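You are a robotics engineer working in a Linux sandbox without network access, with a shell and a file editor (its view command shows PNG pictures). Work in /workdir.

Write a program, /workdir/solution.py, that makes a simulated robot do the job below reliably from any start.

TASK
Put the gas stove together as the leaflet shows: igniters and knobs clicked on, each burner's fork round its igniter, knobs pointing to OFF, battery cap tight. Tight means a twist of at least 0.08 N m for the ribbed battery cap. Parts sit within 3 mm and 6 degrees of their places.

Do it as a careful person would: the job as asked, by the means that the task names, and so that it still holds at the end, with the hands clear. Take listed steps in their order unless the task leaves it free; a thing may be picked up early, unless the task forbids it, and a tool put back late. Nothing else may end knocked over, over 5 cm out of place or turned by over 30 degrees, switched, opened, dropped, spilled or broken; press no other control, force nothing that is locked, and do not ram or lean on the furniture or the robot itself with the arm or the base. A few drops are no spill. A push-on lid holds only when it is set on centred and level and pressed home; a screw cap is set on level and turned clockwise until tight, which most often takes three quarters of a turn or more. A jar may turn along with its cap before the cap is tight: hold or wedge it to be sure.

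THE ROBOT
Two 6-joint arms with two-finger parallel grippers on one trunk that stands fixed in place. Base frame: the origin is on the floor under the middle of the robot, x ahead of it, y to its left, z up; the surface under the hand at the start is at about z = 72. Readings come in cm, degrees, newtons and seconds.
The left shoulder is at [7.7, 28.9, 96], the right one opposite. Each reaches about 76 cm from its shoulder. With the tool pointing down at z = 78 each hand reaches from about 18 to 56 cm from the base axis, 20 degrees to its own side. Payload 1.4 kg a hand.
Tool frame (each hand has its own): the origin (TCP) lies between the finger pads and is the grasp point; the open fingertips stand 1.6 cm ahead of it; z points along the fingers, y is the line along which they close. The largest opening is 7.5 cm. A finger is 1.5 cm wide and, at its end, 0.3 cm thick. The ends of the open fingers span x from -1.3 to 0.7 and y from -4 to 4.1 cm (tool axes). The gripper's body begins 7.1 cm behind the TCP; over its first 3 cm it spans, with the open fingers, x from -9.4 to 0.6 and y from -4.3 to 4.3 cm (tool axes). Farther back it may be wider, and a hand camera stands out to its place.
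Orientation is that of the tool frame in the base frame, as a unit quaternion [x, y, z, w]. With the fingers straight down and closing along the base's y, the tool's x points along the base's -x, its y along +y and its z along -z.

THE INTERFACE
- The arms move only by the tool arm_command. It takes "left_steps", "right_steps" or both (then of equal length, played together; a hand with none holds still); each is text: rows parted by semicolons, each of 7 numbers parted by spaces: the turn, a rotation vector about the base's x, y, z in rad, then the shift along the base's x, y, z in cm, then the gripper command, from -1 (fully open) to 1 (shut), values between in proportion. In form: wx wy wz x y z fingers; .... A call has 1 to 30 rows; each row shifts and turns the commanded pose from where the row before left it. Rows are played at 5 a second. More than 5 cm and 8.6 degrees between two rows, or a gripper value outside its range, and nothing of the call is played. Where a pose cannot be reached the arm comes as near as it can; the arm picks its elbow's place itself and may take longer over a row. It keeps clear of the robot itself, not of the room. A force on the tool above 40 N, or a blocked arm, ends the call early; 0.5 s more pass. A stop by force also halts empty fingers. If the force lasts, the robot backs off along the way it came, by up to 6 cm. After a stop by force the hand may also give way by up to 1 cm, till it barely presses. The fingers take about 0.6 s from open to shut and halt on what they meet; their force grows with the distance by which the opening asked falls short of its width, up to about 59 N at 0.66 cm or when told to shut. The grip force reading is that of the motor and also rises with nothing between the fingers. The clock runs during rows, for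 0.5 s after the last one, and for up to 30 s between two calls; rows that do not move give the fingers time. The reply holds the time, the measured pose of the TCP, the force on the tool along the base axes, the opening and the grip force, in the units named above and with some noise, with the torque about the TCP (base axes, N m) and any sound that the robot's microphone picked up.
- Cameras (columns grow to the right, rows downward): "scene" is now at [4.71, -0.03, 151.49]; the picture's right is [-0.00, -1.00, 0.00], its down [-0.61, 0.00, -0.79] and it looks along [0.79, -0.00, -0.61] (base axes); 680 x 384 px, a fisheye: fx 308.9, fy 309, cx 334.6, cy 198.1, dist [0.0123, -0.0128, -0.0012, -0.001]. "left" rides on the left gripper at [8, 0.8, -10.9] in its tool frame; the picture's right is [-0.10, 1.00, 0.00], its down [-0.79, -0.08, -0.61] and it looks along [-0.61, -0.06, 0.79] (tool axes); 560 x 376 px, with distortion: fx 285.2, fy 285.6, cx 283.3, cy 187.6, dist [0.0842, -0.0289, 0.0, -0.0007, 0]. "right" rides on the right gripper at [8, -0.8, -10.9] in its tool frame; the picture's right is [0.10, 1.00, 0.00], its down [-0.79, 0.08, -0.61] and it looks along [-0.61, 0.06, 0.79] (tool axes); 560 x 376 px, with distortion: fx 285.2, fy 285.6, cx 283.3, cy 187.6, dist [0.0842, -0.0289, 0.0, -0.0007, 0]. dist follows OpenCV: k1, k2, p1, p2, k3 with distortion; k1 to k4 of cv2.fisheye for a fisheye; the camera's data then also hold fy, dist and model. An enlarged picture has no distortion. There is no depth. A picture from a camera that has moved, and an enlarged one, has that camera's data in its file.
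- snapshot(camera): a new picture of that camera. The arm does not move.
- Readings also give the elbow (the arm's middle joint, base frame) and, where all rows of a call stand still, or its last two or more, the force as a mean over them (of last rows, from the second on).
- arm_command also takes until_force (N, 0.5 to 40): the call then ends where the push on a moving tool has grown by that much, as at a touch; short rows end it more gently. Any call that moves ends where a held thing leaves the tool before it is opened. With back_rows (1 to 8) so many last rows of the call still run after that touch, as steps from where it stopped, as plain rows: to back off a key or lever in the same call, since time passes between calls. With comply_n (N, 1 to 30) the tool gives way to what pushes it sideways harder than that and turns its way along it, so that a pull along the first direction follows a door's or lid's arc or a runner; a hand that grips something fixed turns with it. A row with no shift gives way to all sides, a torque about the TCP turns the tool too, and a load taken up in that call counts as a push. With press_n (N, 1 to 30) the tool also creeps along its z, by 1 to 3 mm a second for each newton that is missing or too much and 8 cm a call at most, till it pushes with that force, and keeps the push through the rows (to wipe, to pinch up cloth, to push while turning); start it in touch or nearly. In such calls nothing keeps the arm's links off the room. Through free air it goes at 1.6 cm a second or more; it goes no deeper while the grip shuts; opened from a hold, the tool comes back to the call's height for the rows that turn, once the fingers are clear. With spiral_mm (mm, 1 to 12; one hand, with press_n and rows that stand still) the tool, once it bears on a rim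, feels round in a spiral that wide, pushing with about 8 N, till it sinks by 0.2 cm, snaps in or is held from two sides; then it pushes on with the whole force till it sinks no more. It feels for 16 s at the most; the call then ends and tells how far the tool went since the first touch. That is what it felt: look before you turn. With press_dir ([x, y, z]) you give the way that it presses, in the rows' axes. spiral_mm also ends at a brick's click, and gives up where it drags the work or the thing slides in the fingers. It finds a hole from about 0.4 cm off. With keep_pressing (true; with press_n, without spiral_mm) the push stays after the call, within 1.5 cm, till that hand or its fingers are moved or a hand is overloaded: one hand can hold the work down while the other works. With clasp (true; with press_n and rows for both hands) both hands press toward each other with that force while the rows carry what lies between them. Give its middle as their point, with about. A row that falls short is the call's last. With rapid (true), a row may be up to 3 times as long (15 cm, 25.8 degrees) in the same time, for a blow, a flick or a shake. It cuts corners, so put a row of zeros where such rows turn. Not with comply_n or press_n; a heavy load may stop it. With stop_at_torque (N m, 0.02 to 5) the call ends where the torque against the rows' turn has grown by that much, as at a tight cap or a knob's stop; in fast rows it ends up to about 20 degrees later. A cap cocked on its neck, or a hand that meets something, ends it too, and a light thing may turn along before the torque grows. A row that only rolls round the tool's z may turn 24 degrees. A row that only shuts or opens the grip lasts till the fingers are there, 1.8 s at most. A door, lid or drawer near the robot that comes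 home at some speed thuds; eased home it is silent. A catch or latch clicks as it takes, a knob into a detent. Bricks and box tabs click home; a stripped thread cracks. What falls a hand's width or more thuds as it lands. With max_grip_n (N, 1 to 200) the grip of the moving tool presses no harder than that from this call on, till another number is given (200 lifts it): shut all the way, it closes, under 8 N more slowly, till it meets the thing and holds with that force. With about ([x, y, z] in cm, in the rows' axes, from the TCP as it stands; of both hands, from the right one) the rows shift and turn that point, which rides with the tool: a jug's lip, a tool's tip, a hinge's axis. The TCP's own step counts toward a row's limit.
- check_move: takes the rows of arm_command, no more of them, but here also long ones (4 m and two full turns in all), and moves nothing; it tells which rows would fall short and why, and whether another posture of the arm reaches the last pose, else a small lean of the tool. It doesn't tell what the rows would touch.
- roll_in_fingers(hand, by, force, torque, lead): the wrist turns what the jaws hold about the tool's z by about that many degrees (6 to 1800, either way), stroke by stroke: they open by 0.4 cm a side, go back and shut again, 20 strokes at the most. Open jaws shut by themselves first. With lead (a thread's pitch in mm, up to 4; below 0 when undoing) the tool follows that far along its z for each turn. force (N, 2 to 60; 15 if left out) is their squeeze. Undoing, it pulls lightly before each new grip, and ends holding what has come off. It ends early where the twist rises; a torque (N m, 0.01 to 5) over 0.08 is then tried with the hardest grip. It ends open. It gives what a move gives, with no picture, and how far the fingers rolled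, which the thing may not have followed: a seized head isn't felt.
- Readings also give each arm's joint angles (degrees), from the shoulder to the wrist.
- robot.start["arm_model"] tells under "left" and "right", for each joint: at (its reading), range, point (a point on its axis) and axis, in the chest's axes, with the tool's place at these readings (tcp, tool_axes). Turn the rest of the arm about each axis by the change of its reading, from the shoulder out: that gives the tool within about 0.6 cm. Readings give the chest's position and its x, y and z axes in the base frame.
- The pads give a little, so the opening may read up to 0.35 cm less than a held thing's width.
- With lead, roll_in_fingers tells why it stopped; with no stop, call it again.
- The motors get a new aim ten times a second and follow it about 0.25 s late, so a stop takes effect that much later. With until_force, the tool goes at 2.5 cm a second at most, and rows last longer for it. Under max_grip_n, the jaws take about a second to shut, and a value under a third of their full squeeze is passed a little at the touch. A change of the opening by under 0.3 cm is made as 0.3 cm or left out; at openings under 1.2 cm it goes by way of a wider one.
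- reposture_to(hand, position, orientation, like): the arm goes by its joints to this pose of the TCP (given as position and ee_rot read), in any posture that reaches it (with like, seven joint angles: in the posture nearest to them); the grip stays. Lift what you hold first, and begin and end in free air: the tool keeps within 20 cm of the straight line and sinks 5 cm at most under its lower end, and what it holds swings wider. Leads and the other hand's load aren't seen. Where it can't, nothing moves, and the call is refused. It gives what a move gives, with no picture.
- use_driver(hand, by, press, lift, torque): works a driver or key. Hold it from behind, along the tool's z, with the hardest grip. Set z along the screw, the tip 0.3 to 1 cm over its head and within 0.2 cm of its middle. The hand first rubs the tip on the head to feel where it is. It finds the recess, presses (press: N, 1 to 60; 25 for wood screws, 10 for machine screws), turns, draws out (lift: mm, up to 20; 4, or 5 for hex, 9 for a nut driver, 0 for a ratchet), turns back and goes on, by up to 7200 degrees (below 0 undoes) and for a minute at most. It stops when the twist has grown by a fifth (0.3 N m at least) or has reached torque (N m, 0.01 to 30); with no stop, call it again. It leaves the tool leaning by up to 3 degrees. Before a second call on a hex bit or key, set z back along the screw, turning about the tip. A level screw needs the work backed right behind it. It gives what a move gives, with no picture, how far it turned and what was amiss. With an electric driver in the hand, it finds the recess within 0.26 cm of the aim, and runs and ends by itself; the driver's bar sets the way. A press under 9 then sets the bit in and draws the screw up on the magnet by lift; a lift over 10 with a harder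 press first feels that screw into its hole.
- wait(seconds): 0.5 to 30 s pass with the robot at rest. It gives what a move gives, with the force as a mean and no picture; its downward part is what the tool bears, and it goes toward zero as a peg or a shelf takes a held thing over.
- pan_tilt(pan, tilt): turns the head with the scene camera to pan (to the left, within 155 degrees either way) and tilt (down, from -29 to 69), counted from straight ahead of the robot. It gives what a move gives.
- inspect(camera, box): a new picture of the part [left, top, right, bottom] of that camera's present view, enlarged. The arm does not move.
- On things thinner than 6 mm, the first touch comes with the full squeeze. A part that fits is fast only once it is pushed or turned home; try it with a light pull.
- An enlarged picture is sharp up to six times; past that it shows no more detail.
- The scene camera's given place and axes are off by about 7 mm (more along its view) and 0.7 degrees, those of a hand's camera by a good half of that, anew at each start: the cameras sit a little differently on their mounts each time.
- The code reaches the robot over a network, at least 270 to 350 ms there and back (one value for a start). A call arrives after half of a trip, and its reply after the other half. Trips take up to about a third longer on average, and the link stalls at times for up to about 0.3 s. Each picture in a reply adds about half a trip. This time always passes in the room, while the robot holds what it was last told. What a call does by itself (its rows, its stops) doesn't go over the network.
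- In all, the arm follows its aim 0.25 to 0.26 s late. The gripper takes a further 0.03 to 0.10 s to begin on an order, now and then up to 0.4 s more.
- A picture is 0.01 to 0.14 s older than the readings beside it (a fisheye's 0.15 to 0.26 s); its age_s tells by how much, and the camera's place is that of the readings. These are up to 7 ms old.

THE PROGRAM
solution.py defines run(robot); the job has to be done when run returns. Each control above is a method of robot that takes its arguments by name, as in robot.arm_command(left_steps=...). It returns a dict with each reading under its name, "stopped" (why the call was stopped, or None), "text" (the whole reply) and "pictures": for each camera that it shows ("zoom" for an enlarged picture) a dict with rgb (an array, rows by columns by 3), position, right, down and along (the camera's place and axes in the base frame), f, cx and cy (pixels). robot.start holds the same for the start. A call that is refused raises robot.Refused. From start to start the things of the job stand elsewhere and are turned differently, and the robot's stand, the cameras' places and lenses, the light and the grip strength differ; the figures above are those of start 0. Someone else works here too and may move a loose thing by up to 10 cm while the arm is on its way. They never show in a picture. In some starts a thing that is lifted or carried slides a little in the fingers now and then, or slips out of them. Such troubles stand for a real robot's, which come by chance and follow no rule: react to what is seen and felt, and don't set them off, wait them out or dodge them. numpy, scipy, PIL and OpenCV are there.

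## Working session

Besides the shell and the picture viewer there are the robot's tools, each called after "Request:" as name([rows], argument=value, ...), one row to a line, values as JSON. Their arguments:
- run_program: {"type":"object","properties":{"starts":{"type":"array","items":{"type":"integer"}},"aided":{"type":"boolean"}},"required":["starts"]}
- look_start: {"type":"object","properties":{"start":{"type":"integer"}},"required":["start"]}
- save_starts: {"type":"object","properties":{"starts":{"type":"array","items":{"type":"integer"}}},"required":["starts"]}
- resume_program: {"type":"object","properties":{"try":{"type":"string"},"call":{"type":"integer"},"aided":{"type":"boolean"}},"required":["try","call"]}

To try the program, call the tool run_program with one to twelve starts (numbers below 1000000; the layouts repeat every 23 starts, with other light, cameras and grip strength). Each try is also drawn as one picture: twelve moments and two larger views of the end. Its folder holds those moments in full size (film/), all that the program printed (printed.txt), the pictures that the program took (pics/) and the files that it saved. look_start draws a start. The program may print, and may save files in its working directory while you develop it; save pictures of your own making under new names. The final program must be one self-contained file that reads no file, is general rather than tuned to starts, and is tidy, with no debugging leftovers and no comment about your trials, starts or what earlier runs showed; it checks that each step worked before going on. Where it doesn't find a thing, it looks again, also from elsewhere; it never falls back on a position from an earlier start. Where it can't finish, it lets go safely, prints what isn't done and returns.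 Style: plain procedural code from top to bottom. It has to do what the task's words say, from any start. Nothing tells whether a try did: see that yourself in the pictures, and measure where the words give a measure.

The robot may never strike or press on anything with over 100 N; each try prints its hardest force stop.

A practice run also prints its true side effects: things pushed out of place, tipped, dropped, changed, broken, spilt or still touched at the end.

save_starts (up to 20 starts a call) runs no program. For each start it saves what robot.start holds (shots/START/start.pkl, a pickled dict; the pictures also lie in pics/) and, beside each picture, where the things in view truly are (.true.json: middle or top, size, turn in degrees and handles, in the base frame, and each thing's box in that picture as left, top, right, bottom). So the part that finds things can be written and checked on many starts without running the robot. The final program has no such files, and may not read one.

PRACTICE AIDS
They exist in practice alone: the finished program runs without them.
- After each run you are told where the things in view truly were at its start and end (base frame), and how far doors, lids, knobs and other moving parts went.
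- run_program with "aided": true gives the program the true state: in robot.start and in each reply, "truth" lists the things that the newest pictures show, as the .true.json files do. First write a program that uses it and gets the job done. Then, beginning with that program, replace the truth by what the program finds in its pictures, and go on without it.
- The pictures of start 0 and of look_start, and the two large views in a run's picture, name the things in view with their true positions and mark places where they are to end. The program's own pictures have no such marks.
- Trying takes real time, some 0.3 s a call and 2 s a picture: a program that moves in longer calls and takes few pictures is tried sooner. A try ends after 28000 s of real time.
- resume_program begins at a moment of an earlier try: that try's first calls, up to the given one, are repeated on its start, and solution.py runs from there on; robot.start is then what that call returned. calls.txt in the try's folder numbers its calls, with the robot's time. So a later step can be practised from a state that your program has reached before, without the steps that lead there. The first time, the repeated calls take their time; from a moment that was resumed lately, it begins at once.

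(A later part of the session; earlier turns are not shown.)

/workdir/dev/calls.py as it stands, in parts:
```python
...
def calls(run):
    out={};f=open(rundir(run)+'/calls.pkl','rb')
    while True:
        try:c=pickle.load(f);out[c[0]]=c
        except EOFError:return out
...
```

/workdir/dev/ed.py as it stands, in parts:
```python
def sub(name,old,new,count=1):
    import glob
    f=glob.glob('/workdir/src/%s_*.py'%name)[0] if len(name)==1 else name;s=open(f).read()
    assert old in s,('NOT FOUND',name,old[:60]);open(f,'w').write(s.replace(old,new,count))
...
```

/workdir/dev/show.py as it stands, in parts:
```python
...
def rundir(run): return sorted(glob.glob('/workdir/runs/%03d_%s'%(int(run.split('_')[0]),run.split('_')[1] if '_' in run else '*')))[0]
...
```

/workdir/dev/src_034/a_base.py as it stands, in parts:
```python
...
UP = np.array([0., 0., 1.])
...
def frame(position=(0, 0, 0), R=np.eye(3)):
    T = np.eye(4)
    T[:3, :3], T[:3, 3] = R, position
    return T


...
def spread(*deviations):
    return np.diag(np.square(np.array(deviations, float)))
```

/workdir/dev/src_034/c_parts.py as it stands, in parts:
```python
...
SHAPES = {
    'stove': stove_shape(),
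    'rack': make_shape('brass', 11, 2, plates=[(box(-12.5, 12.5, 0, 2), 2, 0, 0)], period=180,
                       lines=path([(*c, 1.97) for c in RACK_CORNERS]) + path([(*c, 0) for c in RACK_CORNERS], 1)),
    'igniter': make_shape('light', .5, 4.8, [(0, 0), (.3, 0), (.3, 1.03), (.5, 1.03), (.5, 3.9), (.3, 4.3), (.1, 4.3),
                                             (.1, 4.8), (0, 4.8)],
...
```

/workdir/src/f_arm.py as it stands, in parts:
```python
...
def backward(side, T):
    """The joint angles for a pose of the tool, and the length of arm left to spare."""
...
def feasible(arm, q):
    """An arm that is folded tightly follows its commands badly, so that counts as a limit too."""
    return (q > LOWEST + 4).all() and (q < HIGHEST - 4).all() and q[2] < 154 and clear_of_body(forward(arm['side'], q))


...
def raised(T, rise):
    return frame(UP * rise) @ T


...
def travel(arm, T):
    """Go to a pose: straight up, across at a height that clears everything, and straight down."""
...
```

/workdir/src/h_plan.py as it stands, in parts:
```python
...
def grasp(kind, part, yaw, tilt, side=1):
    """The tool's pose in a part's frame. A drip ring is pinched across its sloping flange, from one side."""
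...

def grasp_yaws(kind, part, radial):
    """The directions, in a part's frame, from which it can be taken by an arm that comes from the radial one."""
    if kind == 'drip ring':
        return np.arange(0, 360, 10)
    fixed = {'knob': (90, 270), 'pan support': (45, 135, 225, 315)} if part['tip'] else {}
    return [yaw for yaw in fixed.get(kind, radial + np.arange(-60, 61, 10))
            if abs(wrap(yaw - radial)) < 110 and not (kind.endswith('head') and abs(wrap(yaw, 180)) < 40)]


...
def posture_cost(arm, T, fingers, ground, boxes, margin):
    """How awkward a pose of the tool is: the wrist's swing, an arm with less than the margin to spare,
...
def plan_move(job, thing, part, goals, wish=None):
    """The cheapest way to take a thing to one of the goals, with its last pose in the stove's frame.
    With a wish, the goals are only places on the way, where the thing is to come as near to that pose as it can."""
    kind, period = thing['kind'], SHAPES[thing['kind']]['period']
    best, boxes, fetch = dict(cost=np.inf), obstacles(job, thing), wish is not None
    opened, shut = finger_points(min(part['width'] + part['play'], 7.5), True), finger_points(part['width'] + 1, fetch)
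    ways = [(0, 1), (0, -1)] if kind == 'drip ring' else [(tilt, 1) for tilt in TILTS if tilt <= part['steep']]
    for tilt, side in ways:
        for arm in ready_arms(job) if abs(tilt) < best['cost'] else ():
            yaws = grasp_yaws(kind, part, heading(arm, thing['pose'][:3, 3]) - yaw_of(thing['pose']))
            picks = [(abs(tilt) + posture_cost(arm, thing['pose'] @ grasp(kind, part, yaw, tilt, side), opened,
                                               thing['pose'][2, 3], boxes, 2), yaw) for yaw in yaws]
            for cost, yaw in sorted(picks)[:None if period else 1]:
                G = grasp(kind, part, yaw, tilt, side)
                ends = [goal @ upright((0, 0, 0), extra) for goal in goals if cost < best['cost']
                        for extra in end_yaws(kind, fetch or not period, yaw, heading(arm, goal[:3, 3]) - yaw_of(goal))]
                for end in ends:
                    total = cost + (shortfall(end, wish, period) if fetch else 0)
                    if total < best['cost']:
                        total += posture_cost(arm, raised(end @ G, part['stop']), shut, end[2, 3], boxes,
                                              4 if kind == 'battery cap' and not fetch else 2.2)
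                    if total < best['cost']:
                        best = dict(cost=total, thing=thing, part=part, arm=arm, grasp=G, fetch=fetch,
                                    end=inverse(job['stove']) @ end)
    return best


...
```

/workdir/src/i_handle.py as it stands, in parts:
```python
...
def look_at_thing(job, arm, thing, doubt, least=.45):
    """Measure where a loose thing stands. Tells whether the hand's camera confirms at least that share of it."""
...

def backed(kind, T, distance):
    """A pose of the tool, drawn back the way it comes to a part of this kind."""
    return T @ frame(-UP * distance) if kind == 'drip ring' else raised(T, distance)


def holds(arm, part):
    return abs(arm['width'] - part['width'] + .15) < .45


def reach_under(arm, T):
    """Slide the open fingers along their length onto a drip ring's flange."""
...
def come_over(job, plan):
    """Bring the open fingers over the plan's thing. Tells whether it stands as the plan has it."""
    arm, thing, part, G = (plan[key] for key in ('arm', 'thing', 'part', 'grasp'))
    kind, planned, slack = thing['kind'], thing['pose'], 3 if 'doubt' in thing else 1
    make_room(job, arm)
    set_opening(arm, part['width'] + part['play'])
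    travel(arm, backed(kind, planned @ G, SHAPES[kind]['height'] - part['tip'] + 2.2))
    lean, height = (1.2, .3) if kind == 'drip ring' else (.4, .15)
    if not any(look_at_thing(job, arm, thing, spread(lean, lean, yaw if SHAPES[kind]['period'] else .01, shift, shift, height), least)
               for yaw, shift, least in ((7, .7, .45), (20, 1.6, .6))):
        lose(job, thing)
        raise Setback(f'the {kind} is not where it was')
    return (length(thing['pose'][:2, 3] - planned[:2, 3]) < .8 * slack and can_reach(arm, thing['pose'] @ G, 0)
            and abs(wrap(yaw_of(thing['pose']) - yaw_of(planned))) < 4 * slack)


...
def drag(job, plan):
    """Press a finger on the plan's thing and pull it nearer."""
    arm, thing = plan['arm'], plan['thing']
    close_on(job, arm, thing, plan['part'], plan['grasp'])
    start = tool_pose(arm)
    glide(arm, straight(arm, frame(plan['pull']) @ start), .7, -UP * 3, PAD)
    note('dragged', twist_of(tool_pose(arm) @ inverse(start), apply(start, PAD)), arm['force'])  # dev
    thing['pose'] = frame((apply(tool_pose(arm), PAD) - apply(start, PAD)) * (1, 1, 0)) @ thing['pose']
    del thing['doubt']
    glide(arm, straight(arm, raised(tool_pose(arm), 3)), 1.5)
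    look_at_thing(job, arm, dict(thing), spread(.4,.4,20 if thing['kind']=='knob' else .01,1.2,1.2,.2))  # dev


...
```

```bash
cd /workdir; grep -H -E "STOP.*(left|leaves|no longer|slip|out of|lost)" runs/0[23]*/notes.txt | cut -c1-220; echo; grep -h "STOP" runs/03[24]*/notes.txt | sed -E 's/^[0-9]+\|[0-9]+ //; s/[0-9.]+/N/g' | sort | uniq -c | sort -rn; cat dev/calls.py; cat dev/log.sh
```

```text
runs/021_start0/notes.txt:1|219 STOP stopped in row 1 (left hand): the held thing left the tool; the commanded pose is now the measured one
runs/021_start8/notes.txt:1|80 STOP stopped in row 1 (left hand): the held thing left the tool; the commanded pose is now the measured one
runs/022_start0/notes.txt:1|408 STOP stopped in row 5 (left hand): the torque grew by the amount asked; the commanded pose is now the measured one
runs/022_start0/notes.txt:1|418 STOP stopped in row 4 (left hand): the torque grew by the amount asked; the commanded pose is now the measured one
runs/022_start0/notes.txt:1|430 STOP stopped in row 11 (left hand): the torque grew by the amount asked; the commanded pose is now the measured one
runs/022_start7/notes.txt:1|108 STOP stopped in row 24 (right hand): the held thing left the tool; the commanded pose is now the measured one
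runs/024_start0/notes.txt:1|229 STOP stopped in row 6 (left hand): the torque grew by the amount asked; the commanded pose is now the measured one
runs/024_start0/notes.txt:1|238 STOP stopped in row 3 (left hand): the torque grew by the amount asked; the commanded pose is now the measured one
runs/024_start1/notes.txt:1|231 STOP stopped in row 10 (right hand): the held thing left the tool; the commanded pose is now the measured one
runs/024_start3/notes.txt:1|290 STOP stopped in row 7 (left hand): the torque grew by the amount asked; the commanded pose is now the measured one
runs/024_start3/notes.txt:1|298 STOP stopped in row 14 (left hand): the held thing left the tool; the commanded pose is now the measured one
runs/024_start7/notes.txt:1|237 STOP stopped in row 9 (left hand): the torque grew by the amount asked; the commanded pose is now the measured one
runs/024_start7/notes.txt:1|246 STOP stopped in row 5 (left hand): the torque grew by the amount asked; the commanded pose is now the measured one
runs/025_start3/notes.txt:1|113 STOP stopped in row 3 (left hand): the force on the tool passed its limit at 40 N (the readings are from after the stop); the commanded pose is now the measured one
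runs/026_start3/notes.txt:1|212 STOP stopped in row 3 (left hand): the force on the tool passed its limit at 40 N (the readings are from after the stop); the commanded pose is now the measured one
runs/027_start10/notes.txt:1|1014 STOP stopped in row 9 (left hand): the force on the tool passed its limit at 40 N (the readings are from after the stop); the commanded pose is now the measured one
runs/027_start10/notes.txt:1|1624 STOP stopped in row 14 (left hand): the force on the tool passed its limit at 40 N (the readings are from after the stop); the commanded pose is now the measured one
runs/027_start10/notes.txt:1|2169 STOP stopped in row 4 (left hand): the force on the tool passed its limit at 40 N (the readings are from after the stop); the commanded pose is now the measured one
runs/027_start10/notes.txt:1|2687 STOP stopped in row 4 (left hand): the torque grew by the amount asked; the commanded pose is now the measured one
runs/027_start10/notes.txt:1|2731 STOP stopped in row 5 (left hand): the torque grew by the amount asked; the commanded pose is now the measured one
runs/027_start10/notes.txt:1|2740 STOP stopped in row 5 (left hand): the torque grew by the amount asked; the commanded pose is now the measured one
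runs/027_start10/notes.txt:1|2755 STOP stopped in row 6 (left hand): the arm was blocked; the commanded pose is now the measured one
runs/027_start10/notes.txt:1|2820 STOP stopped in row 6 (left hand): the arm was blocked; the commanded pose is now the measured one
runs/027_start2/notes.txt:1|72 STOP stopped in row 8 (left hand): the force on the tool passed its limit at 40 N (the readings are from after the stop); the commanded pose is now the measured one
runs/027_start2/notes.txt:1|79 STOP stopped in row 3 (left hand): the force on the tool passed its limit at 40 N (the readings are from after the stop); the commanded pose is now the measured one
runs/027_start2/notes.txt:1|86 STOP stopped in row 8 (left hand): the force on the tool passed its limit at 40 N (the readings are from after the stop); the commanded pose is now the measured one
runs/027_start2/notes.txt:1|93 STOP stopped in row 7 (left hand): the force on the tool passed its limit at 40 N (the readings are from after the stop); the commanded pose is now the measured one
runs/027_start2/notes.txt:1|100 STOP stopped in row 8 (left hand): the force on the tool passed its limit at 40 N (the readings are from after the stop); the commanded pose is now the measured one
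runs/027_start2/notes.txt:1|338 STOP stopped in row 5 (left hand): the held thing left the tool; the commanded pose is now the measured one
runs/027_start2/notes.txt:1|756 STOP stopped in row 21 (left hand): the torque grew by the amount asked; the commanded pose is now the measured one
runs/027_start2/notes.txt:1|774 STOP stopped in row 16 (left hand): the torque grew by the amount asked; the commanded pose is now the measured one
runs/027_start2/notes.txt:1|808 STOP stopped in row 18 (left hand): the torque grew by the amount asked; the commanded pose is now the measured one
runs/027_start2/notes.txt:1|818 STOP stopped in row 4 (left hand): the torque grew by the amount asked; the commanded pose is now the measured one
runs/027_start2/notes.txt:1|877 STOP stopped in row 6 (left hand): the arm was blocked; the commanded pose is now the measured one
runs/027_start4/notes.txt:1|404 STOP stopped in row 6 (left hand): the held thing left the tool; the commanded pose is now the measured one
runs/027_start4/notes.txt:1|592 STOP stopped in row 6 (left hand): the arm was blocked; the commanded pose is now the measured one
runs/027_start4/notes.txt:1|615 STOP stopped in row 7 (left hand): the arm was blocked; the commanded pose is now the measured one
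runs/027_start4/notes.txt:1|633 STOP stopped in row 7 (left hand): the arm was blocked; the commanded pose is now the measured one
runs/027_start4/notes.txt:1|656 STOP stopped in row 6 (left hand): the arm was blocked; the commanded pose is now the measured one
runs/027_start4/notes.txt:1|674 STOP stopped in row 7 (left hand): the arm was blocked; the commanded pose is now the measured one
runs/027_start4/notes.txt:1|784 STOP stopped in row 15 (left hand): the torque grew by the amount asked; the commanded pose is now the measured one
runs/027_start4/notes.txt:1|850 STOP stopped in row 12 (left hand): the torque grew by the amount asked; the commanded pose is now the measured one
runs/027_start4/notes.txt:1|860 STOP stopped in row 8 (left hand): the torque grew by the amount asked; the commanded pose is now the measured one
runs/027_start5/notes.txt:1|763 STOP stopped in row 13 (right hand): the held thing left the tool; the commanded pose is now the measured one
runs/032_start10/notes.txt:1|392 STOP stopped in row 4 (left hand): the held thing left the tool; the commanded pose is now the measured one
runs/032_start10/notes.txt:1|1143 STOP stopped in row 4 (left hand): the force on the tool passed its limit at 40 N (the readings are from after the stop); the commanded pose is now the measured one
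runs/032_start10/notes.txt:1|1158 STOP stopped in row 6 (left hand): the held thing left the tool; the commanded pose is now the measured one
runs/032_start10/notes.txt:1|1641 STOP stopped in row 6 (left hand): the torque grew by the amount asked; the commanded pose is now the measured one
runs/032_start10/notes.txt:1|1650 STOP stopped in row 5 (left hand): the torque grew by the amount asked; the commanded pose is now the measured one
runs/032_start2/notes.txt:1|714 STOP stopped in row 9 (left hand): the torque grew by the amount asked; the commanded pose is now the measured one
runs/032_start2/notes.txt:1|722 STOP stopped in row 4 (left hand): the torque grew by the amount asked; the commanded pose is now the measured one
runs/032_start8/notes.txt:1|555 STOP stopped in row 23 (left hand): the torque grew by the amount asked; the commanded pose is now the measured one
runs/032_start8/notes.txt:1|588 STOP stopped in row 9 (left hand): the torque grew by the amount asked; the commanded pose is now the measured one
runs/032_start8/notes.txt:1|599 STOP stopped in row 21 (left hand): the torque grew by the amount asked; the commanded pose is now the measured one
runs/032_start8/notes.txt:1|610 STOP stopped in row 6 (left hand): the torque grew by the amount asked; the commanded pose is now the measured one
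runs/033_start6/notes.txt:1|599 STOP stopped in row 7 (left hand): the torque grew by the amount asked; the commanded pose is now the measured one
runs/033_start6/notes.txt:1|608 STOP stopped in row 4 (left hand): the torque grew by the amount asked; the commanded pose is now the measured one
runs/034_start11/notes.txt:1|147 STOP stopped in row 3 (left hand): the force on the tool passed its limit at 40 N (the readings are from after the stop); the commanded pose is now the measured one
runs/034_start11/notes.txt:1|157 STOP stopped in row 3 (left hand): the force on the tool passed its limit at 40 N (the readings are from after the stop); the commanded pose is now the measured one
runs/034_start11/notes.txt:1|167 STOP stopped in row 3 (left hand): the force on the tool passed its limit at 40 N (the readings are from after the stop); the commanded pose is now the measured one
runs/034_start11/notes.txt:1|434 STOP stopped in row 5 (left hand): the held thing left the tool; the commanded pose is now the measured one
runs/034_start11/notes.txt:1|474 STOP stopped in row 7 (left hand): the held thing left the tool; the commanded pose is now the measured one
runs/034_start11/notes.txt:1|765 STOP stopped in row 20 (left hand): the torque grew by the amount asked; the commanded pose is now the measured one
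runs/034_start11/notes.txt:1|776 STOP stopped in row 3 (left hand): the torque grew by the amount asked; the commanded pose is now the measured one
runs/034_start12/notes.txt:1|848 STOP stopped in row 13 (left hand): the torque grew by the amount asked; the commanded pose is now the measured one
runs/034_start12/notes.txt:1|858 STOP stopped in row 4 (left hand): the torque grew by the amount asked; the commanded pose is now the measured one
runs/034_start9/notes.txt:1|121 STOP stopped in row 7 (right hand): the held thing left the tool; the commanded pose is now the measured one
runs/034_start9/notes.txt:1|620 STOP stopped in row 4 (right hand): the held thing left the tool; the commanded pose is now the measured one

     12 STOP stopped in row N (left hand): the torque grew by the amount asked; the commanded pose is now the measured one
      4 STOP stopped in row N (left hand): the held thing left the tool; the commanded pose is now the measured one
      4 STOP stopped in row N (left hand): the force on the tool passed its limit at N N (the readings are from after the stop); the commanded pose is now the measured one
      2 STOP stopped in row N (right hand): the torque grew by the amount asked; the commanded pose is now the measured one
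      2 STOP stopped in row N (right hand): the held thing left the tool; the commanded pose is now the measured one
      1 STOP stopped in row N (right hand): the force on the tool passed its limit at N N (the readings are from after the stop); the commanded pose is now the measured one
      1 STOP stopped in row N (right hand): the arm was blocked; the commanded pose is now the measured one
from show import *
def calls(run):
    out={};f=open(rundir(run)+'/calls.pkl','rb')
    while True:
        try:c=pickle.load(f);out[c[0]]=c
        except EOFError:return out
if __name__=='__main__':
    C=calls(sys.argv[1])
    for n in range(int(sys.argv[2]),int(sys.argv[3])+1):
        if n not in C: continue
        _,name,k,r=C[n];h='left' if 'left_steps' in k else 'right' if 'right_steps' in k else k.get('hand')
        if h:
            rows=np.array([[float(v) for v in x.split()] for x in k[h+'_steps'].split(';')]) if name=='arm_command' else np.zeros((1,7))
            print(n,h[0],len(rows),'sum',rows[:,3:6].sum(0).round(2),'p',r[h+'_position'],'q',np.delete(r[h+'_joint angles'],2),'F',r[h+'_wrist_force'],'T',r[h+'_wrist_torque'],r[h+'_width'],r[h+'_grasp_force'],' '.join(l for l in r['text'].split('\n') if not l.startswith(('clock','left','right','chest','head'))))
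#!/bin/bash
# log.sh RUN from to [levels]
awk -F'|' -v a=$2 -v b=$3 -v L=${4:-1} '{split($2,x," "); if (x[1]>=a && x[1]<=b && $1<=L) print substr($2,1,165)}' /workdir/runs/0$1/notes.txt | grep -v "sighting" | sed 's/ (the readings are.*//; s/; the commanded pose.*//; s/\(stove 0[.0-9]* \[[^]]*\]\).*/\1/'
```

```bash
cd /workdir/dev; python - <<'E'
from calls import *
for run,n in (('21_start0',219),('21_start8',80),('22_start7',108),('24_start1',231),('24_start3',298),('27_start2',338),('27_start4',404),('27_start5',763),('32_start10',392),('32_start10',1158),('34_start11',434),('34_start11',474),('34_start9',121),('34_start9',620)):
    try: C=calls(run)
    except Exception as e: print(run,'no calls');continue
    lines=open(rundir(run)+'/notes.txt').read().split('\n')
    kind=[l for l in lines if ' plan ' in l and int(l.split('|')[1].split()[0])<n][-1:]
    _,name,k,r=C[n];h='left' if 'left_steps' in k else 'right'
    m=max(i for i in C if i<n and 'max_grip_n' in C[i][2])
    print(run,n,kind,'grip call',m,'t since grip %.1f'%(r['clock']-C[m][3]['clock']),'moved',(np.array(r[h+'_position'])-C[m][3][h+'_position']).round(1),'w',C[n-1][3].get(h+'_width'),r[h+'_width'],'gf',C[m+1][3][h+'_grasp_force'],r.get('heard'))
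E
```

```text
21_start0 219 ['1|132 plan battery cap False 20.17 left 20.00'] grip call 215 t since grip 5.8 moved [-0.  -1.2 -0.2] w None 0.0 gf 12.6 None
21_start8 80 ['1|64 plan large burner head False 64.98 left 30.00'] grip call 45 t since grip 52.5 moved [20.4 18.6 -2.2] w 7.5 2.12 gf 21.9 None
22_start7 108 ['1|95 plan drip ring False 32.31 right 52.00'] grip call 105 t since grip 9.1 moved [17.4 29.9 12.8] w 0.78 0.1 gf 42.4 None
24_start1 231 ['1|119 plan battery cap False 39.93 right 35.00'] grip call 229 t since grip 6.0 moved [-1.4  0.1  0.6] w 2.84 0.0 gf 12.6 None
24_start3 298 ['1|186 plan battery cap False 12.09 left 10.00'] grip call 296 t since grip 7.9 moved [ 1.3 -1.6  0.2] w 2.9 0.0 gf 13.5 None
27_start2 338 ['1|328 plan small burner head False 77.07 left 45.00'] grip call 336 t since grip 4.2 moved [ 0.3 -0.2  3.3] w 4.4 1.02 gf 26.2 None
27_start4 404 ['1|395 plan large burner cap False 54.25 left 40.00'] grip call 402 t since grip 3.7 moved [0.6 0.  3.6] w 5.78 3.82 gf 21.0 None
27_start5 763 ['1|620 plan battery cap False 36.86 right 35.00'] grip call 761 t since grip 7.2 moved [-2.2  0.8  0.1] w 3.02 0.05 gf 14.3 None
32_start10 392 ['1|352 plan large burner head False 25.54 left 20.00'] grip call 387 t since grip 7.3 moved [1.2 0.5 4.1] w 5.58 3.66 gf 21.6 None
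32_start10 1158 ['1|1150 plan small burner cap False 31.98 left 23.00'] grip call 1156 t since grip 4.1 moved [0.  0.2 3.2] w 4.59 1.95 gf 21.8 None
34_start11 434 ['1|425 plan large burner cap False 32.93 left 30.00'] grip call 432 t since grip 4.2 moved [0.3 0.1 3.4] w 5.8 1.81 gf 26.2 None
34_start11 474 ['1|462 plan small burner cap False 52.41 left 51.00'] grip call 471 t since grip 5.8 moved [ 5.2  2.2 16.2] w 4.56 2.96 gf 26.9 thud
34_start9 121 ['1|110 plan mixer tube False 47.24 right 45.00'] grip call 118 t since grip 5.7 moved [-0.  -0.3 12.5] w 1.68 0.02 gf 24.4 None
34_start9 620 ['1|611 plan battery cap True 74.87 right 56.00'] grip call 617 t since grip 5.6 moved [-1.2 -0.  11.6] w 2.81 0.0 gf 12.3 None
```

```bash
cd /workdir/dev; cat ed.py; python - <<'E'
from ed import *
sub('i','''def backed(kind, T, distance):
    """A pose of the tool, drawn back the way it comes to a part of this kind."""
    return T @ frame(-UP * distance) if kind == 'drip ring' else raised(T, distance)


''','')
sub('h','''def grasp_yaws(''','''def backed(kind, T, distance):
    """A pose of the tool, drawn back the way it comes to a part of this kind."""
    return T @ frame(-UP * distance) if kind == 'drip ring' else raised(T, distance)


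def hovering(kind, part, T):
    return backed(kind, T, SHAPES[kind]['height'] - part['tip'] + 2.2)


def grasp_yaws(''')
sub('i',"travel(arm, backed(kind, planned @ G, SHAPES[kind]['height'] - part['tip'] + 2.2))","travel(arm, hovering(kind, part, planned @ G))")
sub('h','''            picks = [(abs(tilt) + posture_cost(arm, thing['pose'] @ grasp(kind, part, yaw, tilt, side), opened,
                                               thing['pose'][2, 3], boxes, 2), yaw) for yaw in yaws]
''','''            picks = [(yaw, thing['pose'] @ grasp(kind, part, yaw, tilt, side)) for yaw in yaws]
            picks = [(abs(tilt) + posture_cost(arm, T, opened, thing['pose'][2, 3], boxes, 2)
                      + 40 * (not feasible(arm, backward(arm['side'], hovering(kind, part, T))[0])), yaw) for yaw, T in picks]
''')
sub('i',"""    look_at_thing(job, arm, dict(thing), spread(.4,.4,20 if thing['kind']=='knob' else .01,1.2,1.2,.2))  # dev\n""","")
E
python dry.py 7,11 & python dry.py 9,10; wait
```

```text
def sub(name,old,new,count=1):
    import glob
    f=glob.glob('/workdir/src/%s_*.py'%name)[0] if len(name)==1 else name;s=open(f).read()
    assert old in s,('NOT FOUND',name,old[:60]);open(f,'w').write(s.replace(old,new,count))
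def between(name,a,b,new):
    import glob
    f=glob.glob('/workdir/src/%s_*.py'%name)[0] if len(name)==1 else name;s=open(f).read()
    i=s.index(a);j=s.index(b,i+1) if b else len(s);open(f,'w').write(s[:i]+new+s[j:])
7 11 stove 58,3 0:l20/20 1:r25/25 2:l30/30 3:r30/30 4:l52/37 5:r52/35 6:l30/42 7:r30/40 8:l30/30 9:r35/35 10:l30/33 11:l48/48 12:l5/5 13:r10/14 14:l15/15 15:l40/61@-16,-9,6>l5/10 16:X 17:r51/57@-5,-10,6>r25/25 18:l40/63 19:r30/41
9 18 stove 61,7 0:l25/25 1:r40/40 2:l30/30 3:r45/51 4:l52/37 5:r52/38 6:l30/37 7:r25/41@28,-3,0>r45/73 8:l30/30 9:r48/50 10:l30/40 11:r48/67 12:l10/17 13:r20/20 14:l20/20 15:l45/93@-16,-10,6>l5/12 16:r45/82@16,-10,6>r25/35 17:DRAGr54/82(sp1.6)>r48/66@-5,-10,6>l20/30 18:l30/49 19:r45/79
11 14 stove 60,4 0:l20/20 1:r35/35 2:l30/30 3:r40/40 4:l52/35 5:r52/39 6:l30/42 7:r40/53 8:l30/30 9:r40/40 10:l30/32 11:r40/50 12:l5/5 13:r15/15 14:l15/18 15:DRAGl70/199(sp1.6)>l54/102@-16,-9,6>l5/12 16:r48/81@16,-9,6>r15/21 17:r54/67@-5,-10,6>l20/28 18:l25/38 19:r40/71
10 8 stove 42,39 0:l0/1 1:l6/10 2:l0/0 3:l6/18 4:l52/38 5:r52/40 6:l20/31 7:l0/13 8:l0/2 9:l0/0 10:l0/4 11:l12/21 12:l0/0 13:l23/250 14:l0/4 15:l40/73@-16,-10,6>l0/6 16:l20/29 17:l35/57 18:l48/67 19:l10/23
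```

```bash
cd /workdir; python dev/build.py --level 0 "ONLY={11:(4,5,15)}"
```

```text
built 1853 lines
```

Request:
run_program(starts=[11,14,15,16,17], aided=false)

```text
start 11: the program ran to its end; ended at 474 s after 218 calls; force stops 0; side effects: none; picture: runs/035_start11/film.png
truly, at the start (base frame, cm): cream gas stove middle [59.9, 4.4, 75.9], turned -82.0 degrees; brass mixer tube middle [36.1, 14.6, 74.6], turned -88.0 degrees; drip ring middle [41.4, 53.5, 72.9], turned -85.0 degrees; large burner head middle [57.0, 34.7, 73.4], turned -89.0 degrees; large flame ring middle [48.1, 34.8, 72.6], turned -63.0 degrees; large burner cap middle [38.2, 36.7, 72.7], turned -75.0 degrees; black pan support middle [61.6, 50.4, 74.4], turned -96.0 degrees; chrome knob bezel middle [37.2, 24.3, 72.4], turned -112.0 degrees; brass mixer tube middle [36.7, -5.4, 74.6], turned -88.0 degrees; drip ring middle [42.1, -40.2, 72.9], turned -89.0 degrees; small burner head middle [59.0, -23.5, 73.4], turned -90.0 degrees; small flame ring middle [51.4, -25.0, 72.6], turned -113.0 degrees; small burner cap middle [39.9, -24.3, 72.7], turned -96.0 degrees; black pan support middle [60.2, -39.1, 74.4], turned -94.0 degrees; chrome knob bezel middle [36.9, -16.9, 72.4], turned -84.0 degrees; green igniter battery middle [36.4, 4.6, 75.1], turned -88.0 degrees
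truly, at the end (base frame, cm): cream gas stove middle [59.9, 4.4, 75.9], turned -82.0 degrees; brass mixer tube middle [36.1, 14.6, 74.6], turned -88.0 degrees; drip ring middle [61.6, 15.8, 78.0], turned -92.0 degrees; large burner head middle [57.0, 34.7, 73.4], turned -89.0 degrees; large flame ring middle [48.1, 34.8, 72.6], turned -63.0 degrees; large burner cap middle [38.2, 36.7, 72.7], turned -75.0 degrees; black pan support middle [61.6, 50.4, 74.4], turned -96.0 degrees; chrome knob bezel middle [37.2, 24.3, 72.4], turned -112.0 degrees; brass mixer tube middle [36.7, -5.4, 74.6], turned -88.0 degrees; drip ring middle [64.6, -3.9, 78.0], turned -104.0 degrees; small burner head middle [59.0, -23.5, 73.4], turned -90.0 degrees; small flame ring middle [51.4, -25.0, 72.6], turned -113.0 degrees; small burner cap middle [39.9, -24.3, 72.7], turned -96.0 degrees; black pan support middle [60.2, -39.1, 74.4], turned -94.0 degrees; chrome knob bezel middle [36.9, -16.9, 72.4], turned -84.0 degrees; black stove knob middle [74.4, 31.3, 73.7], turned -91.0 degrees
38 ==  4 drip ring -1 t 185
72 ==  5 drip ring 1 t 265
95 ==  15 knob -1 t 329
Setback: the knob is not where it was
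182 SETBACK the knob is not where it was
Setback: the knob is not where it was
197 SETBACK the knob is not where it was
Setback: the knob is not where it was
212 SETBACK the knob is not where it was
217 == FAILED knob -1
218 ==  end t 735
Not done: the mixer tube on the left
Not done: the mixer tube on the right
Not done: the drip ring on the left
Not done: the drip ring on the right
Not done: the large burner head on the left
Not done: the small burner head on the right
Not done: the large flame ring on the left
Not done: the small flame ring on the right
Not done: the large burner cap on the left
Not done: the small burner cap on the right
Not done: the bezel on the left
Not done: the bezel on the right
Not done: the battery in the middle
Not done: the knob on the left
Not done: the knob on the right
Not done: the battery cap in the middle
Not done: the pan support on the left
Not done: the pan support on the right

start 14: the program ran to its end; ended at 1350 s after 680 calls; force stops 0; side effects: none; picture: runs/035_start14/film.png
truly, at the start (base frame, cm): cream gas stove middle [60.1, 5.0, 75.9], turned -99.0 degrees; brass mixer tube middle [39.6, 13.3, 74.6], turned -102.0 degrees; drip ring middle [40.8, 48.3, 72.9], turned -85.0 degrees; large burner head middle [57.4, 34.1, 73.4], turned -89.0 degrees; large flame ring middle [47.5, 34.0, 72.6], turned -89.0 degrees; large burner cap middle [39.6, 33.6, 72.7], turned -96.0 degrees; black pan support middle [63.4, 50.4, 74.4], turned -67.0 degrees; chrome knob bezel middle [38.7, 20.5, 72.4], turned -101.0 degrees; brass mixer tube middle [35.3, -6.3, 74.6], turned -102.0 degrees; drip ring middle [41.0, -41.6, 72.9], turned -90.0 degrees; small burner head middle [55.5, -24.9,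 73.4], turned -100.0 degrees; small flame ring middle [46.8, -26.6, 72.6], turned -120.0 degrees; small burner cap middle [36.2, -22.3, 72.7], turned -115.0 degrees; black pan support middle [60.1, -39.9, 74.4], turned -93.0 degrees; chrome knob bezel middle [35.7, -14.1, 72.4], turned -87.0 degrees; green igniter battery middle [37.5, 3.5, 75.1], turned -102.0 degrees
truly, at the end (base frame, cm): cream gas stove middle [60.1, 5.0, 75.9], turned -99.0 degrees; drip ring middle [65.2, 15.5, 78.0], turned -78.0 degrees; large burner head middle [64.4, 15.6, 78.6], turned -99.0 degrees; large flame ring middle [65.0, 15.5, 80.2], turned -108.0 degrees; large burner cap middle [65.0, 15.5, 81.0], turned -116.0 degrees; black pan support middle [65.2, 15.5, 80.6], turned -99.0 degrees; chrome knob bezel middle [53.5, 17.3, 78.6], turned -60.0 degrees; drip ring middle [62.3, -4.4, 78.0], turned -120.0 degrees; small burner head middle [61.4, -4.1, 78.6], turned -98.0 degrees; small flame ring middle [62.0, -4.2, 80.2], turned -101.0 degrees; small burner cap middle [61.9, -4.1, 81.0], turned -87.0 degrees; black pan support middle [62.2, -4.3, 80.6], turned -9.0 degrees; chrome knob bezel middle [50.5, -2.5, 78.6], turned -104.0 degrees; white igniter middle [61.5, 16.0, 78.2], turned -82.0 degrees; black stove knob middle [53.6, 17.3, 80.4], turned -99.0 degrees; white igniter middle [59.1, -3.8, 78.2], turned -119.0 degrees
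38 ==  0 igniter -1 t 192
62 ==  1 igniter 1 t 257
89 ==  2 mixer tube -1 t 331
114 ==  3 mixer tube 1 t 398
140 ==  4 drip ring -1 t 470
168 ==  5 drip ring 1 t 549
190 ==  6 large burner head -1 t 613
216 ==  7 small burner head 1 t 684
243 ==  8 large flame ring -1 t 759
265 ==  9 small flame ring 1 t 818
289 ==  10 large burner cap -1 t 880
311 ==  11 small burner cap 1 t 947
337 ==  12 bezel -1 t 1012
358 ==  13 bezel 1 t 1071
379 ==  14 battery 0 t 1129
403 ==  15 knob -1 t 1180
417 ==  fetched t 1226
457 ==  16 knob 1 t 1340
473 ==  fetched t 1386
522 ==  17 battery cap 0 t 1513
536 ==  fetched t 1551
631 ==  18 pan support -1 t 2015
654 ==  19 pan support 1 t 2065
679 ==  end t 2131

start 15: the program ran to its end; ended at 1500 s after 740 calls; force stops 1, the hardest at 40 N; side effects: none; picture: runs/035_start15/film.png
truly, at the start (base frame, cm): cream gas stove middle [58.7, 5.1, 75.9], turned -90.0 degrees; brass mixer tube middle [35.4, 17.6, 74.6], turned -78.0 degrees; drip ring middle [45.4, 49.6, 72.9], turned -79.0 degrees; large burner head middle [59.8, 31.6, 73.4], turned -84.0 degrees; large flame ring middle [50.6, 35.7, 72.6], turned -81.0 degrees; large burner cap middle [39.8, 33.3, 72.7], turned -74.0 degrees; black pan support middle [68.8, 50.5, 74.4], turned -104.0 degrees; chrome knob bezel middle [39.8, 25.3, 72.4], turned -94.0 degrees; brass mixer tube middle [39.7, -1.9, 74.6], turned -78.0 degrees; drip ring middle [42.9, -40.5, 72.9], turned -90.0 degrees; small burner head middle [61.3, -24.0, 73.4], turned -67.0 degrees; small flame ring middle [48.9, -23.2, 72.6], turned -79.0 degrees; small burner cap middle [40.8, -25.7, 72.7], turned -107.0 degrees; black pan support middle [61.1, -41.2, 74.4], turned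 -101.0 degrees; chrome knob bezel middle [35.8, -9.4, 72.4], turned -112.0 degrees; green igniter battery middle [37.5, 7.9, 75.1], turned -78.0 degrees
truly, at the end (base frame, cm): cream gas stove middle [58.7, 5.1, 75.9], turned -90.0 degrees; drip ring middle [62.1, 16.1, 78.0], turned -125.0 degrees; large burner head middle [61.5, 16.4, 78.6], turned -88.0 degrees; large flame ring middle [62.2, 16.4, 80.2], turned -100.0 degrees; large burner cap middle [62.2, 16.5, 81.0], turned -93.0 degrees; black pan support middle [62.1, 16.2, 80.6], turned -180.0 degrees; chrome knob bezel middle [50.3, 16.2, 78.6], turned -102.0 degrees; drip ring middle [62.4, -3.8, 78.0], turned -112.0 degrees; small burner head middle [61.4, -3.8, 78.6], turned -90.0 degrees; small flame ring middle [62.0, -3.8, 80.2], turned -63.0 degrees; small burner cap middle [62.0, -3.8, 81.0], turned -89.0 degrees; black pan support middle [62.2, -3.7, 80.6], turned 0.0 degrees; chrome knob bezel middle [50.5, -3.8, 78.6], turned -116.0 degrees; white igniter middle [58.4, 16.3, 78.2], turned -67.0 degrees; black stove knob middle [50.3, 16.2, 80.4], turned -90.0 degrees; white igniter middle [59.1, -3.7, 78.2], turned -98.0 degrees
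38 ==  0 igniter -1 t 169
65 ==  1 igniter 1 t 243
91 ==  2 mixer tube -1 t 315
115 ==  3 mixer tube 1 t 381
138 ==  4 drip ring -1 t 449
Setback: the drip ring has slid in the fingers
166 SETBACK the drip ring has slid in the fingers
205 ==  5 drip ring 1 t 606
225 ==  6 large burner head -1 t 670
239 ==  fetched t 721
260 ==  7 small burner head 1 t 780
284 ==  8 large flame ring -1 t 848
306 ==  9 small flame ring 1 t 912
328 ==  10 large burner cap -1 t 974
352 ==  11 small burner cap 1 t 1033
373 ==  12 bezel -1 t 1089
Setback: stopped in row 4 (left hand): the force on the tool passed its limit at 40 N (the readings are from after the stop); the commanded pose is now the measured one
380 SETBACK stopped in row 4 (left hand): the force on the tool passed its limit at 40 N (the readings are from after the stop); the commanded pose is now the measured one
409 ==  13 bezel 1 t 1160
437 ==  14 battery 0 t 1230
463 ==  15 knob -1 t 1301
479 ==  fetched t 1342
505 ==  16 knob 1 t 1416
520 ==  fetched t 1462
555 ==  17 battery cap 0 t 1586
581 ==  fetched t 1663
681 ==  18 pan support -1 t 2097
709 ==  19 pan support 1 t 2154
739 ==  end t 2218

start 16: the program ran to its end; ended at 1575 s after 807 calls; force stops 0; side effects: none; picture: runs/035_start16/film.png
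truly, at the start (base frame, cm): cream gas stove middle [60.9, 5.6, 75.9], turned -100.0 degrees; brass mixer tube middle [38.8, 14.9, 74.6], turned -89.0 degrees; drip ring middle [43.1, 53.3, 72.9], turned -97.0 degrees; large burner head middle [56.7, 37.2, 73.4], turned -90.0 degrees; large flame ring middle [46.6, 37.6, 72.6], turned -91.0 degrees; large burner cap middle [37.7, 34.6, 72.7], turned -115.0 degrees; black pan support middle [68.0, 52.9, 74.4], turned -68.0 degrees; chrome knob bezel middle [35.4, 24.2, 72.4], turned -77.0 degrees; brass mixer tube middle [39.1, -5.1, 74.6], turned -89.0 degrees; drip ring middle [43.2, -42.2, 72.9], turned -92.0 degrees; small burner head middle [56.9, -23.9, 73.4], turned -79.0 degrees; small flame ring middle [48.0, -25.8, 72.6], turned -109.0 degrees; small burner cap middle [36.6, -23.0, 72.7], turned -77.0 degrees; black pan support middle [61.0, -39.9, 74.4], turned -96.0 degrees; chrome knob bezel middle [35.9, -15.4, 72.4], turned -108.0 degrees; green igniter battery middle [39.0, 4.9, 75.1], turned -89.0 degrees
truly, at the end (base frame, cm): cream gas stove middle [60.9, 5.6, 75.9], turned -100.0 degrees; drip ring middle [66.2, 15.9, 78.0], turned -137.0 degrees; large burner head middle [65.5, 16.1, 78.6], turned -101.0 degrees; large flame ring middle [66.1, 16.0, 80.2], turned -115.0 degrees; large burner cap middle [66.1, 16.0, 81.0], turned -136.0 degrees; black pan support middle [66.3, 15.9, 80.6], turned -100.0 degrees; chrome knob bezel middle [54.7, 18.0, 78.6], turned -80.0 degrees; drip ring middle [62.6, -3.8, 78.0], turned -124.0 degrees; small burner head middle [61.9, -3.5, 78.6], turned -99.0 degrees; small flame ring middle [62.6, -3.6, 80.2], turned -89.0 degrees; small burner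 cap middle [62.6, -3.5, 81.0], turned -48.0 degrees; black pan support middle [62.6, -3.7, 80.6], turned -10.0 degrees; chrome knob bezel middle [51.0, -1.6, 78.6], turned -102.0 degrees; white igniter middle [62.6, 16.6, 78.2], turned -51.0 degrees; black stove knob middle [54.7, 18.1, 80.4], turned -101.0 degrees; white igniter middle [59.6, -3.1, 78.2], turned -125.0 degrees
38 ==  0 igniter -1 t 190
65 ==  1 igniter 1 t 266
102 ==  2 mixer tube -1 t 366
140 ==  3 mixer tube 1 t 464
167 ==  4 drip ring -1 t 542
192 ==  5 drip ring 1 t 610
214 ==  6 large burner head -1 t 672
246 ==  7 small burner head 1 t 757
272 ==  8 large flame ring -1 t 821
296 ==  9 small flame ring 1 t 883
319 ==  10 large burner cap -1 t 948
343 ==  11 small burner cap 1 t 1017
368 ==  12 bezel -1 t 1068
Setback: the bezel has slid in the fingers
398 SETBACK the bezel has slid in the fingers
423 ==  13 bezel 1 t 1188
446 ==  14 battery 0 t 1256
472 ==  15 knob -1 t 1325
499 ==  fetched t 1401
535 ==  16 knob 1 t 1489
564 ==  fetched t 1565
588 ==  17 battery cap 0 t 1637
741 ==  18 pan support -1 t 2272
757 ==  fetched t 2306
781 ==  19 pan support 1 t 2356
806 ==  end t 2420

start 17: the program ran to its end; ended at 1222 s after 621 calls; force stops 0; side effects: none; picture: runs/035_start17/film.png
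truly, at the start (base frame, cm): cream gas stove middle [58.2, 7.0, 75.9], turned -86.0 degrees; brass mixer tube middle [38.5, 13.0, 74.6], turned -90.0 degrees; drip ring middle [43.4, 50.7, 72.9], turned -106.0 degrees; large burner head middle [59.3, 34.6, 73.4], turned -86.0 degrees; large flame ring middle [45.7, 34.9, 72.6], turned -91.0 degrees; large burner cap middle [37.4, 32.4, 72.7], turned -110.0 degrees; black pan support middle [62.5, 48.9, 74.4], turned -83.0 degrees; chrome knob bezel middle [36.9, 22.2, 72.4], turned -67.0 degrees; brass mixer tube middle [38.6, -7.0, 74.6], turned -90.0 degrees; drip ring middle [41.4, -36.3, 72.9], turned -95.0 degrees; small burner head middle [60.7, -19.9, 73.4], turned -91.0 degrees; small flame ring middle [50.3, -20.5, 72.6], turned -78.0 degrees; small burner cap middle [42.1, -23.5, 72.7], turned -104.0 degrees; black pan support middle [61.4, -41.4, 74.4], turned -98.0 degrees; chrome knob bezel middle [36.6, -15.5, 72.4], turned -83.0 degrees; green igniter battery middle [38.5, 3.0, 75.1], turned -90.0 degrees
truly, at the end (base frame, cm): cream gas stove middle [58.2, 7.0, 75.9], turned -86.0 degrees; drip ring middle [61.1, 18.3, 78.0], turned -121.0 degrees; large burner head middle [60.1, 18.3, 78.6], turned -90.0 degrees; large flame ring middle [60.7, 18.3, 80.2], turned -111.0 degrees; large burner cap middle [60.7, 18.3, 81.0], turned -128.0 degrees; black pan support middle [60.9, 18.3, 80.6], turned -176.0 degrees; chrome knob bezel middle [49.1, 17.6, 78.6], turned -90.0 degrees; drip ring middle [62.2, -1.5, 78.0], turned -59.0 degrees; small burner head middle [61.4, -1.7, 78.6], turned -86.0 degrees; small flame ring middle [62.0, -1.7, 80.2], turned -64.0 degrees; small burner cap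 middle [62.0, -1.7, 81.0], turned -78.0 degrees; black pan support middle [62.2, -1.6, 80.6], turned 4.0 degrees; chrome knob bezel middle [50.5, -2.4, 78.6], turned -76.0 degrees; green igniter battery middle [49.7, 7.6, 77.7], turned -88.0 degrees; white igniter middle [57.2, 18.1, 78.2], turned -35.0 degrees; black stove knob middle [79.1, 21.6, 73.3], turned -126.0 degrees
38 ==  0 igniter -1 t 188
64 ==  1 igniter 1 t 258
93 ==  2 mixer tube -1 t 347
122 ==  3 mixer tube 1 t 417
148 ==  4 drip ring -1 t 495
169 ==  5 drip ring 1 t 558
191 ==  6 large burner head -1 t 614
214 ==  7 small burner head 1 t 680
238 ==  8 large flame ring -1 t 747
258 ==  9 small flame ring 1 t 802
281 ==  10 large burner cap -1 t 860
306 ==  11 small burner cap 1 t 929
329 ==  12 bezel -1 t 989
351 ==  13 bezel 1 t 1052
374 ==  14 battery 0 t 1112
399 ==  15 knob -1 t 1170
Setback: the knob is out of reach
399 SETBACK the knob is out of reach
Setback: the knob is out of reach
405 SETBACK the knob is out of reach
Setback: the knob is out of reach
410 SETBACK the knob is out of reach
Setback: the knob is out of reach
415 SETBACK the knob is out of reach
415 == FAILED knob -1
415 ==  16 knob 1 t 1228
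457 ==  17 battery cap 0 t 1347
Setback: the fingers do not get round the battery cap
489 SETBACK the fingers do not get round the battery cap
511 ==  fetched t 1459
Setback: the battery cap is not where it was
514 SETBACK the battery cap is not where it was
Setback: the battery cap is not where it was
530 SETBACK the battery cap is not where it was
Setback: the battery cap is not where it was
546 SETBACK the battery cap is not where it was
Setback: the battery cap is not where it was
562 SETBACK the battery cap is not where it was
567 == FAILED battery cap 0
569 ==  18 pan support -1 t 1603
596 ==  19 pan support 1 t 1671
620 ==  end t 1730
Not done: the pan support on the left
Not done: the pan support on the right
```

```bash
cd /workdir; dev/log.sh 35_start11 95 218 1 | head -90
```

```text
95 seated drip ring 0.86 [-0.19,-0.01,-0.,-0.01,-0.,0.04]
95    truth 
95 ==  15 knob -1 t 329
95 plan knob True 174.57 left 58.00
99 thing knob 0.78 [0.02,-0.18,-1.69,0.13,0.18,-0.] -0.00
101 thing knob 0.80 [0.1,-0.1,-0.06,-0.04,0.05,-0.06] -0.06
103 down [0.07,1.65,0.44,-0.18,-0.02,-0.05] [-2.9,-0.7,3.5]
106 dragged [-0.29,2.61,0.72,-5.54,1.63,-1.74] [8.8,0.8,-2.5]
107 plan knob True 50.83 left 49.71
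109 thing knob 0.13 [-0.02,-0.01,-3.54,2.04,-1.41,0.02] -0.04
110 thing knob 0.93 [0.15,-0.08,1.05,5.47,-1.93,-0.01] -0.08
110 plan knob True 177.62 left 57.62
112 thing knob 0.83 [-0.02,-0.02,-1.14,0.14,0.18,0.03] -0.05
114 thing knob 0.78 [0.05,-0.01,-0.06,-0.1,0.21,0.] -0.05
117 down [0.77,2.42,1.37,-0.07,-0.02,-0.04] [-6.9,-0.5,4.]
121 dragged [-0.27,2.42,0.67,-5.53,1.63,-1.75] [8.9,1.2,-2.1]
122 plan knob True 50.82 left 49.57
124 thing knob 0.14 [0.52,0.47,-165.4,-2.38,0.89,-0.02] -0.06
125 thing knob 0.93 [0.03,0.03,1.26,5.54,-1.64,-0.04] -0.08
125 plan knob True 175.87 left 57.62
127 thing knob 0.85 [-0.02,-0.13,-1.18,0.13,0.04,0.03] -0.05
129 thing knob 0.81 [-0.01,0.03,-0.03,-0.05,0.12,0.] -0.05
132 down [0.81,1.4,0.97,-0.,-0.03,-0.07] [-11.1,-2.1,5.6]
136 dragged [-0.37,2.24,0.88,-5.42,1.61,-1.56] [9.1,1.5,-1.9]
137 plan knob True 50.83 left 49.51
139 thing knob 0.10 [0.03,0.01,0.93,1.94,-1.12,0.04] -0.01
140 thing knob 0.92 [-0.02,0.01,1.35,5.39,-1.64,-0.03] -0.08
140 plan knob True 175.90 left 57.53
142 thing knob 0.84 [0.02,-0.02,-1.12,0.13,0.02,0.03] -0.05
144 thing knob 0.81 [-0.01,0.05,-0.04,-0.04,0.1,0.] -0.05
146 down [0.42,1.25,0.55,0.03,-0.1,-0.08] [-7.6,-0.8,5.6]
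150 dragged [-0.46,1.99,0.91,-5.43,1.63,-1.53] [8.4,0.2,-2.3]
151 plan knob True 50.83 left 49.55
153 thing knob 0.12 [-0.01,0.,0.45,2.09,-1.23,-0.04] -0.08
154 thing knob 0.90 [0.06,-0.01,1.22,5.39,-1.81,-0.03] -0.07
154 plan knob True 177.24 left 57.55
156 thing knob 0.86 [0.,0.02,-1.23,0.15,0.16,0.02] -0.05
158 thing knob 0.81 [-0.03,0.02,-0.03,-0.07,0.16,0.01] -0.05
161 down [1.11,1.53,1.41,-0.07,0.01,-0.05] [-4.8,0.4,4.2]
164 dragged [-0.4,2.06,0.96,-5.39,1.62,-1.51] [9.,0.5,-2.9]
165 plan knob True 50.83 left 49.59
167 thing knob 0.11 [0.02,0.02,0.6,1.94,-1.19,0.05] 0.01
168 thing knob 0.92 [-0.01,-0.02,1.26,5.37,-1.71,-0.02] -0.07
168 plan knob True 176.52 left 57.58
170 thing knob 0.81 [-0.03,-0.07,-1.09,0.13,0.09,0.02] -0.05
172 thing knob 0.81 [-0.02,0.03,-0.06,-0.05,0.12,0.01] -0.05
175 down [0.88,1.42,1.36,-0.18,0.01,-0.06] [-5.2,-0.3,5.2]
178 dragged [-0.63,2.33,0.48,-5.44,1.46,-1.54] [9.1,1.,-1.9]
179 plan knob True 50.83 left 49.54
181 thing knob 0.29 [-0.46,-0.19,142.58,-0.57,0.05,-0.02] -0.06
182 thing knob 0.34 [0.17,0.49,-88.83,-1.51,-3.45,0.] -0.02
182 SETBACK the knob is not where it was
193 scene 0.88 [-0.25,-0.51,-0.,-0.,0.01,0.18]
193 lost []
193 plan knob True 130.31 left 58.00
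196 thing knob 0.35 [-0.07,-0.14,0.15,-1.16,-0.16,0.08] 0.09
197 thing knob 0.27 [-0.05,-0.11,5.65,-1.09,-0.25,-0.05] -0.04
197 SETBACK the knob is not where it was
208 scene 0.89 [-0.24,-0.5,0.,-0.,0.01,0.18]
208 lost []
208 plan knob True 88.28 left 57.98
211 thing knob 0.24 [-0.08,-0.,3.02,-1.16,-0.27,-0.05] -0.09
212 thing knob 0.27 [-0.04,0.02,6.37,-1.15,-0.35,-0.01] -0.05
212 SETBACK the knob is not where it was
217 == FAILED knob -1
218 ==  end t 735
```

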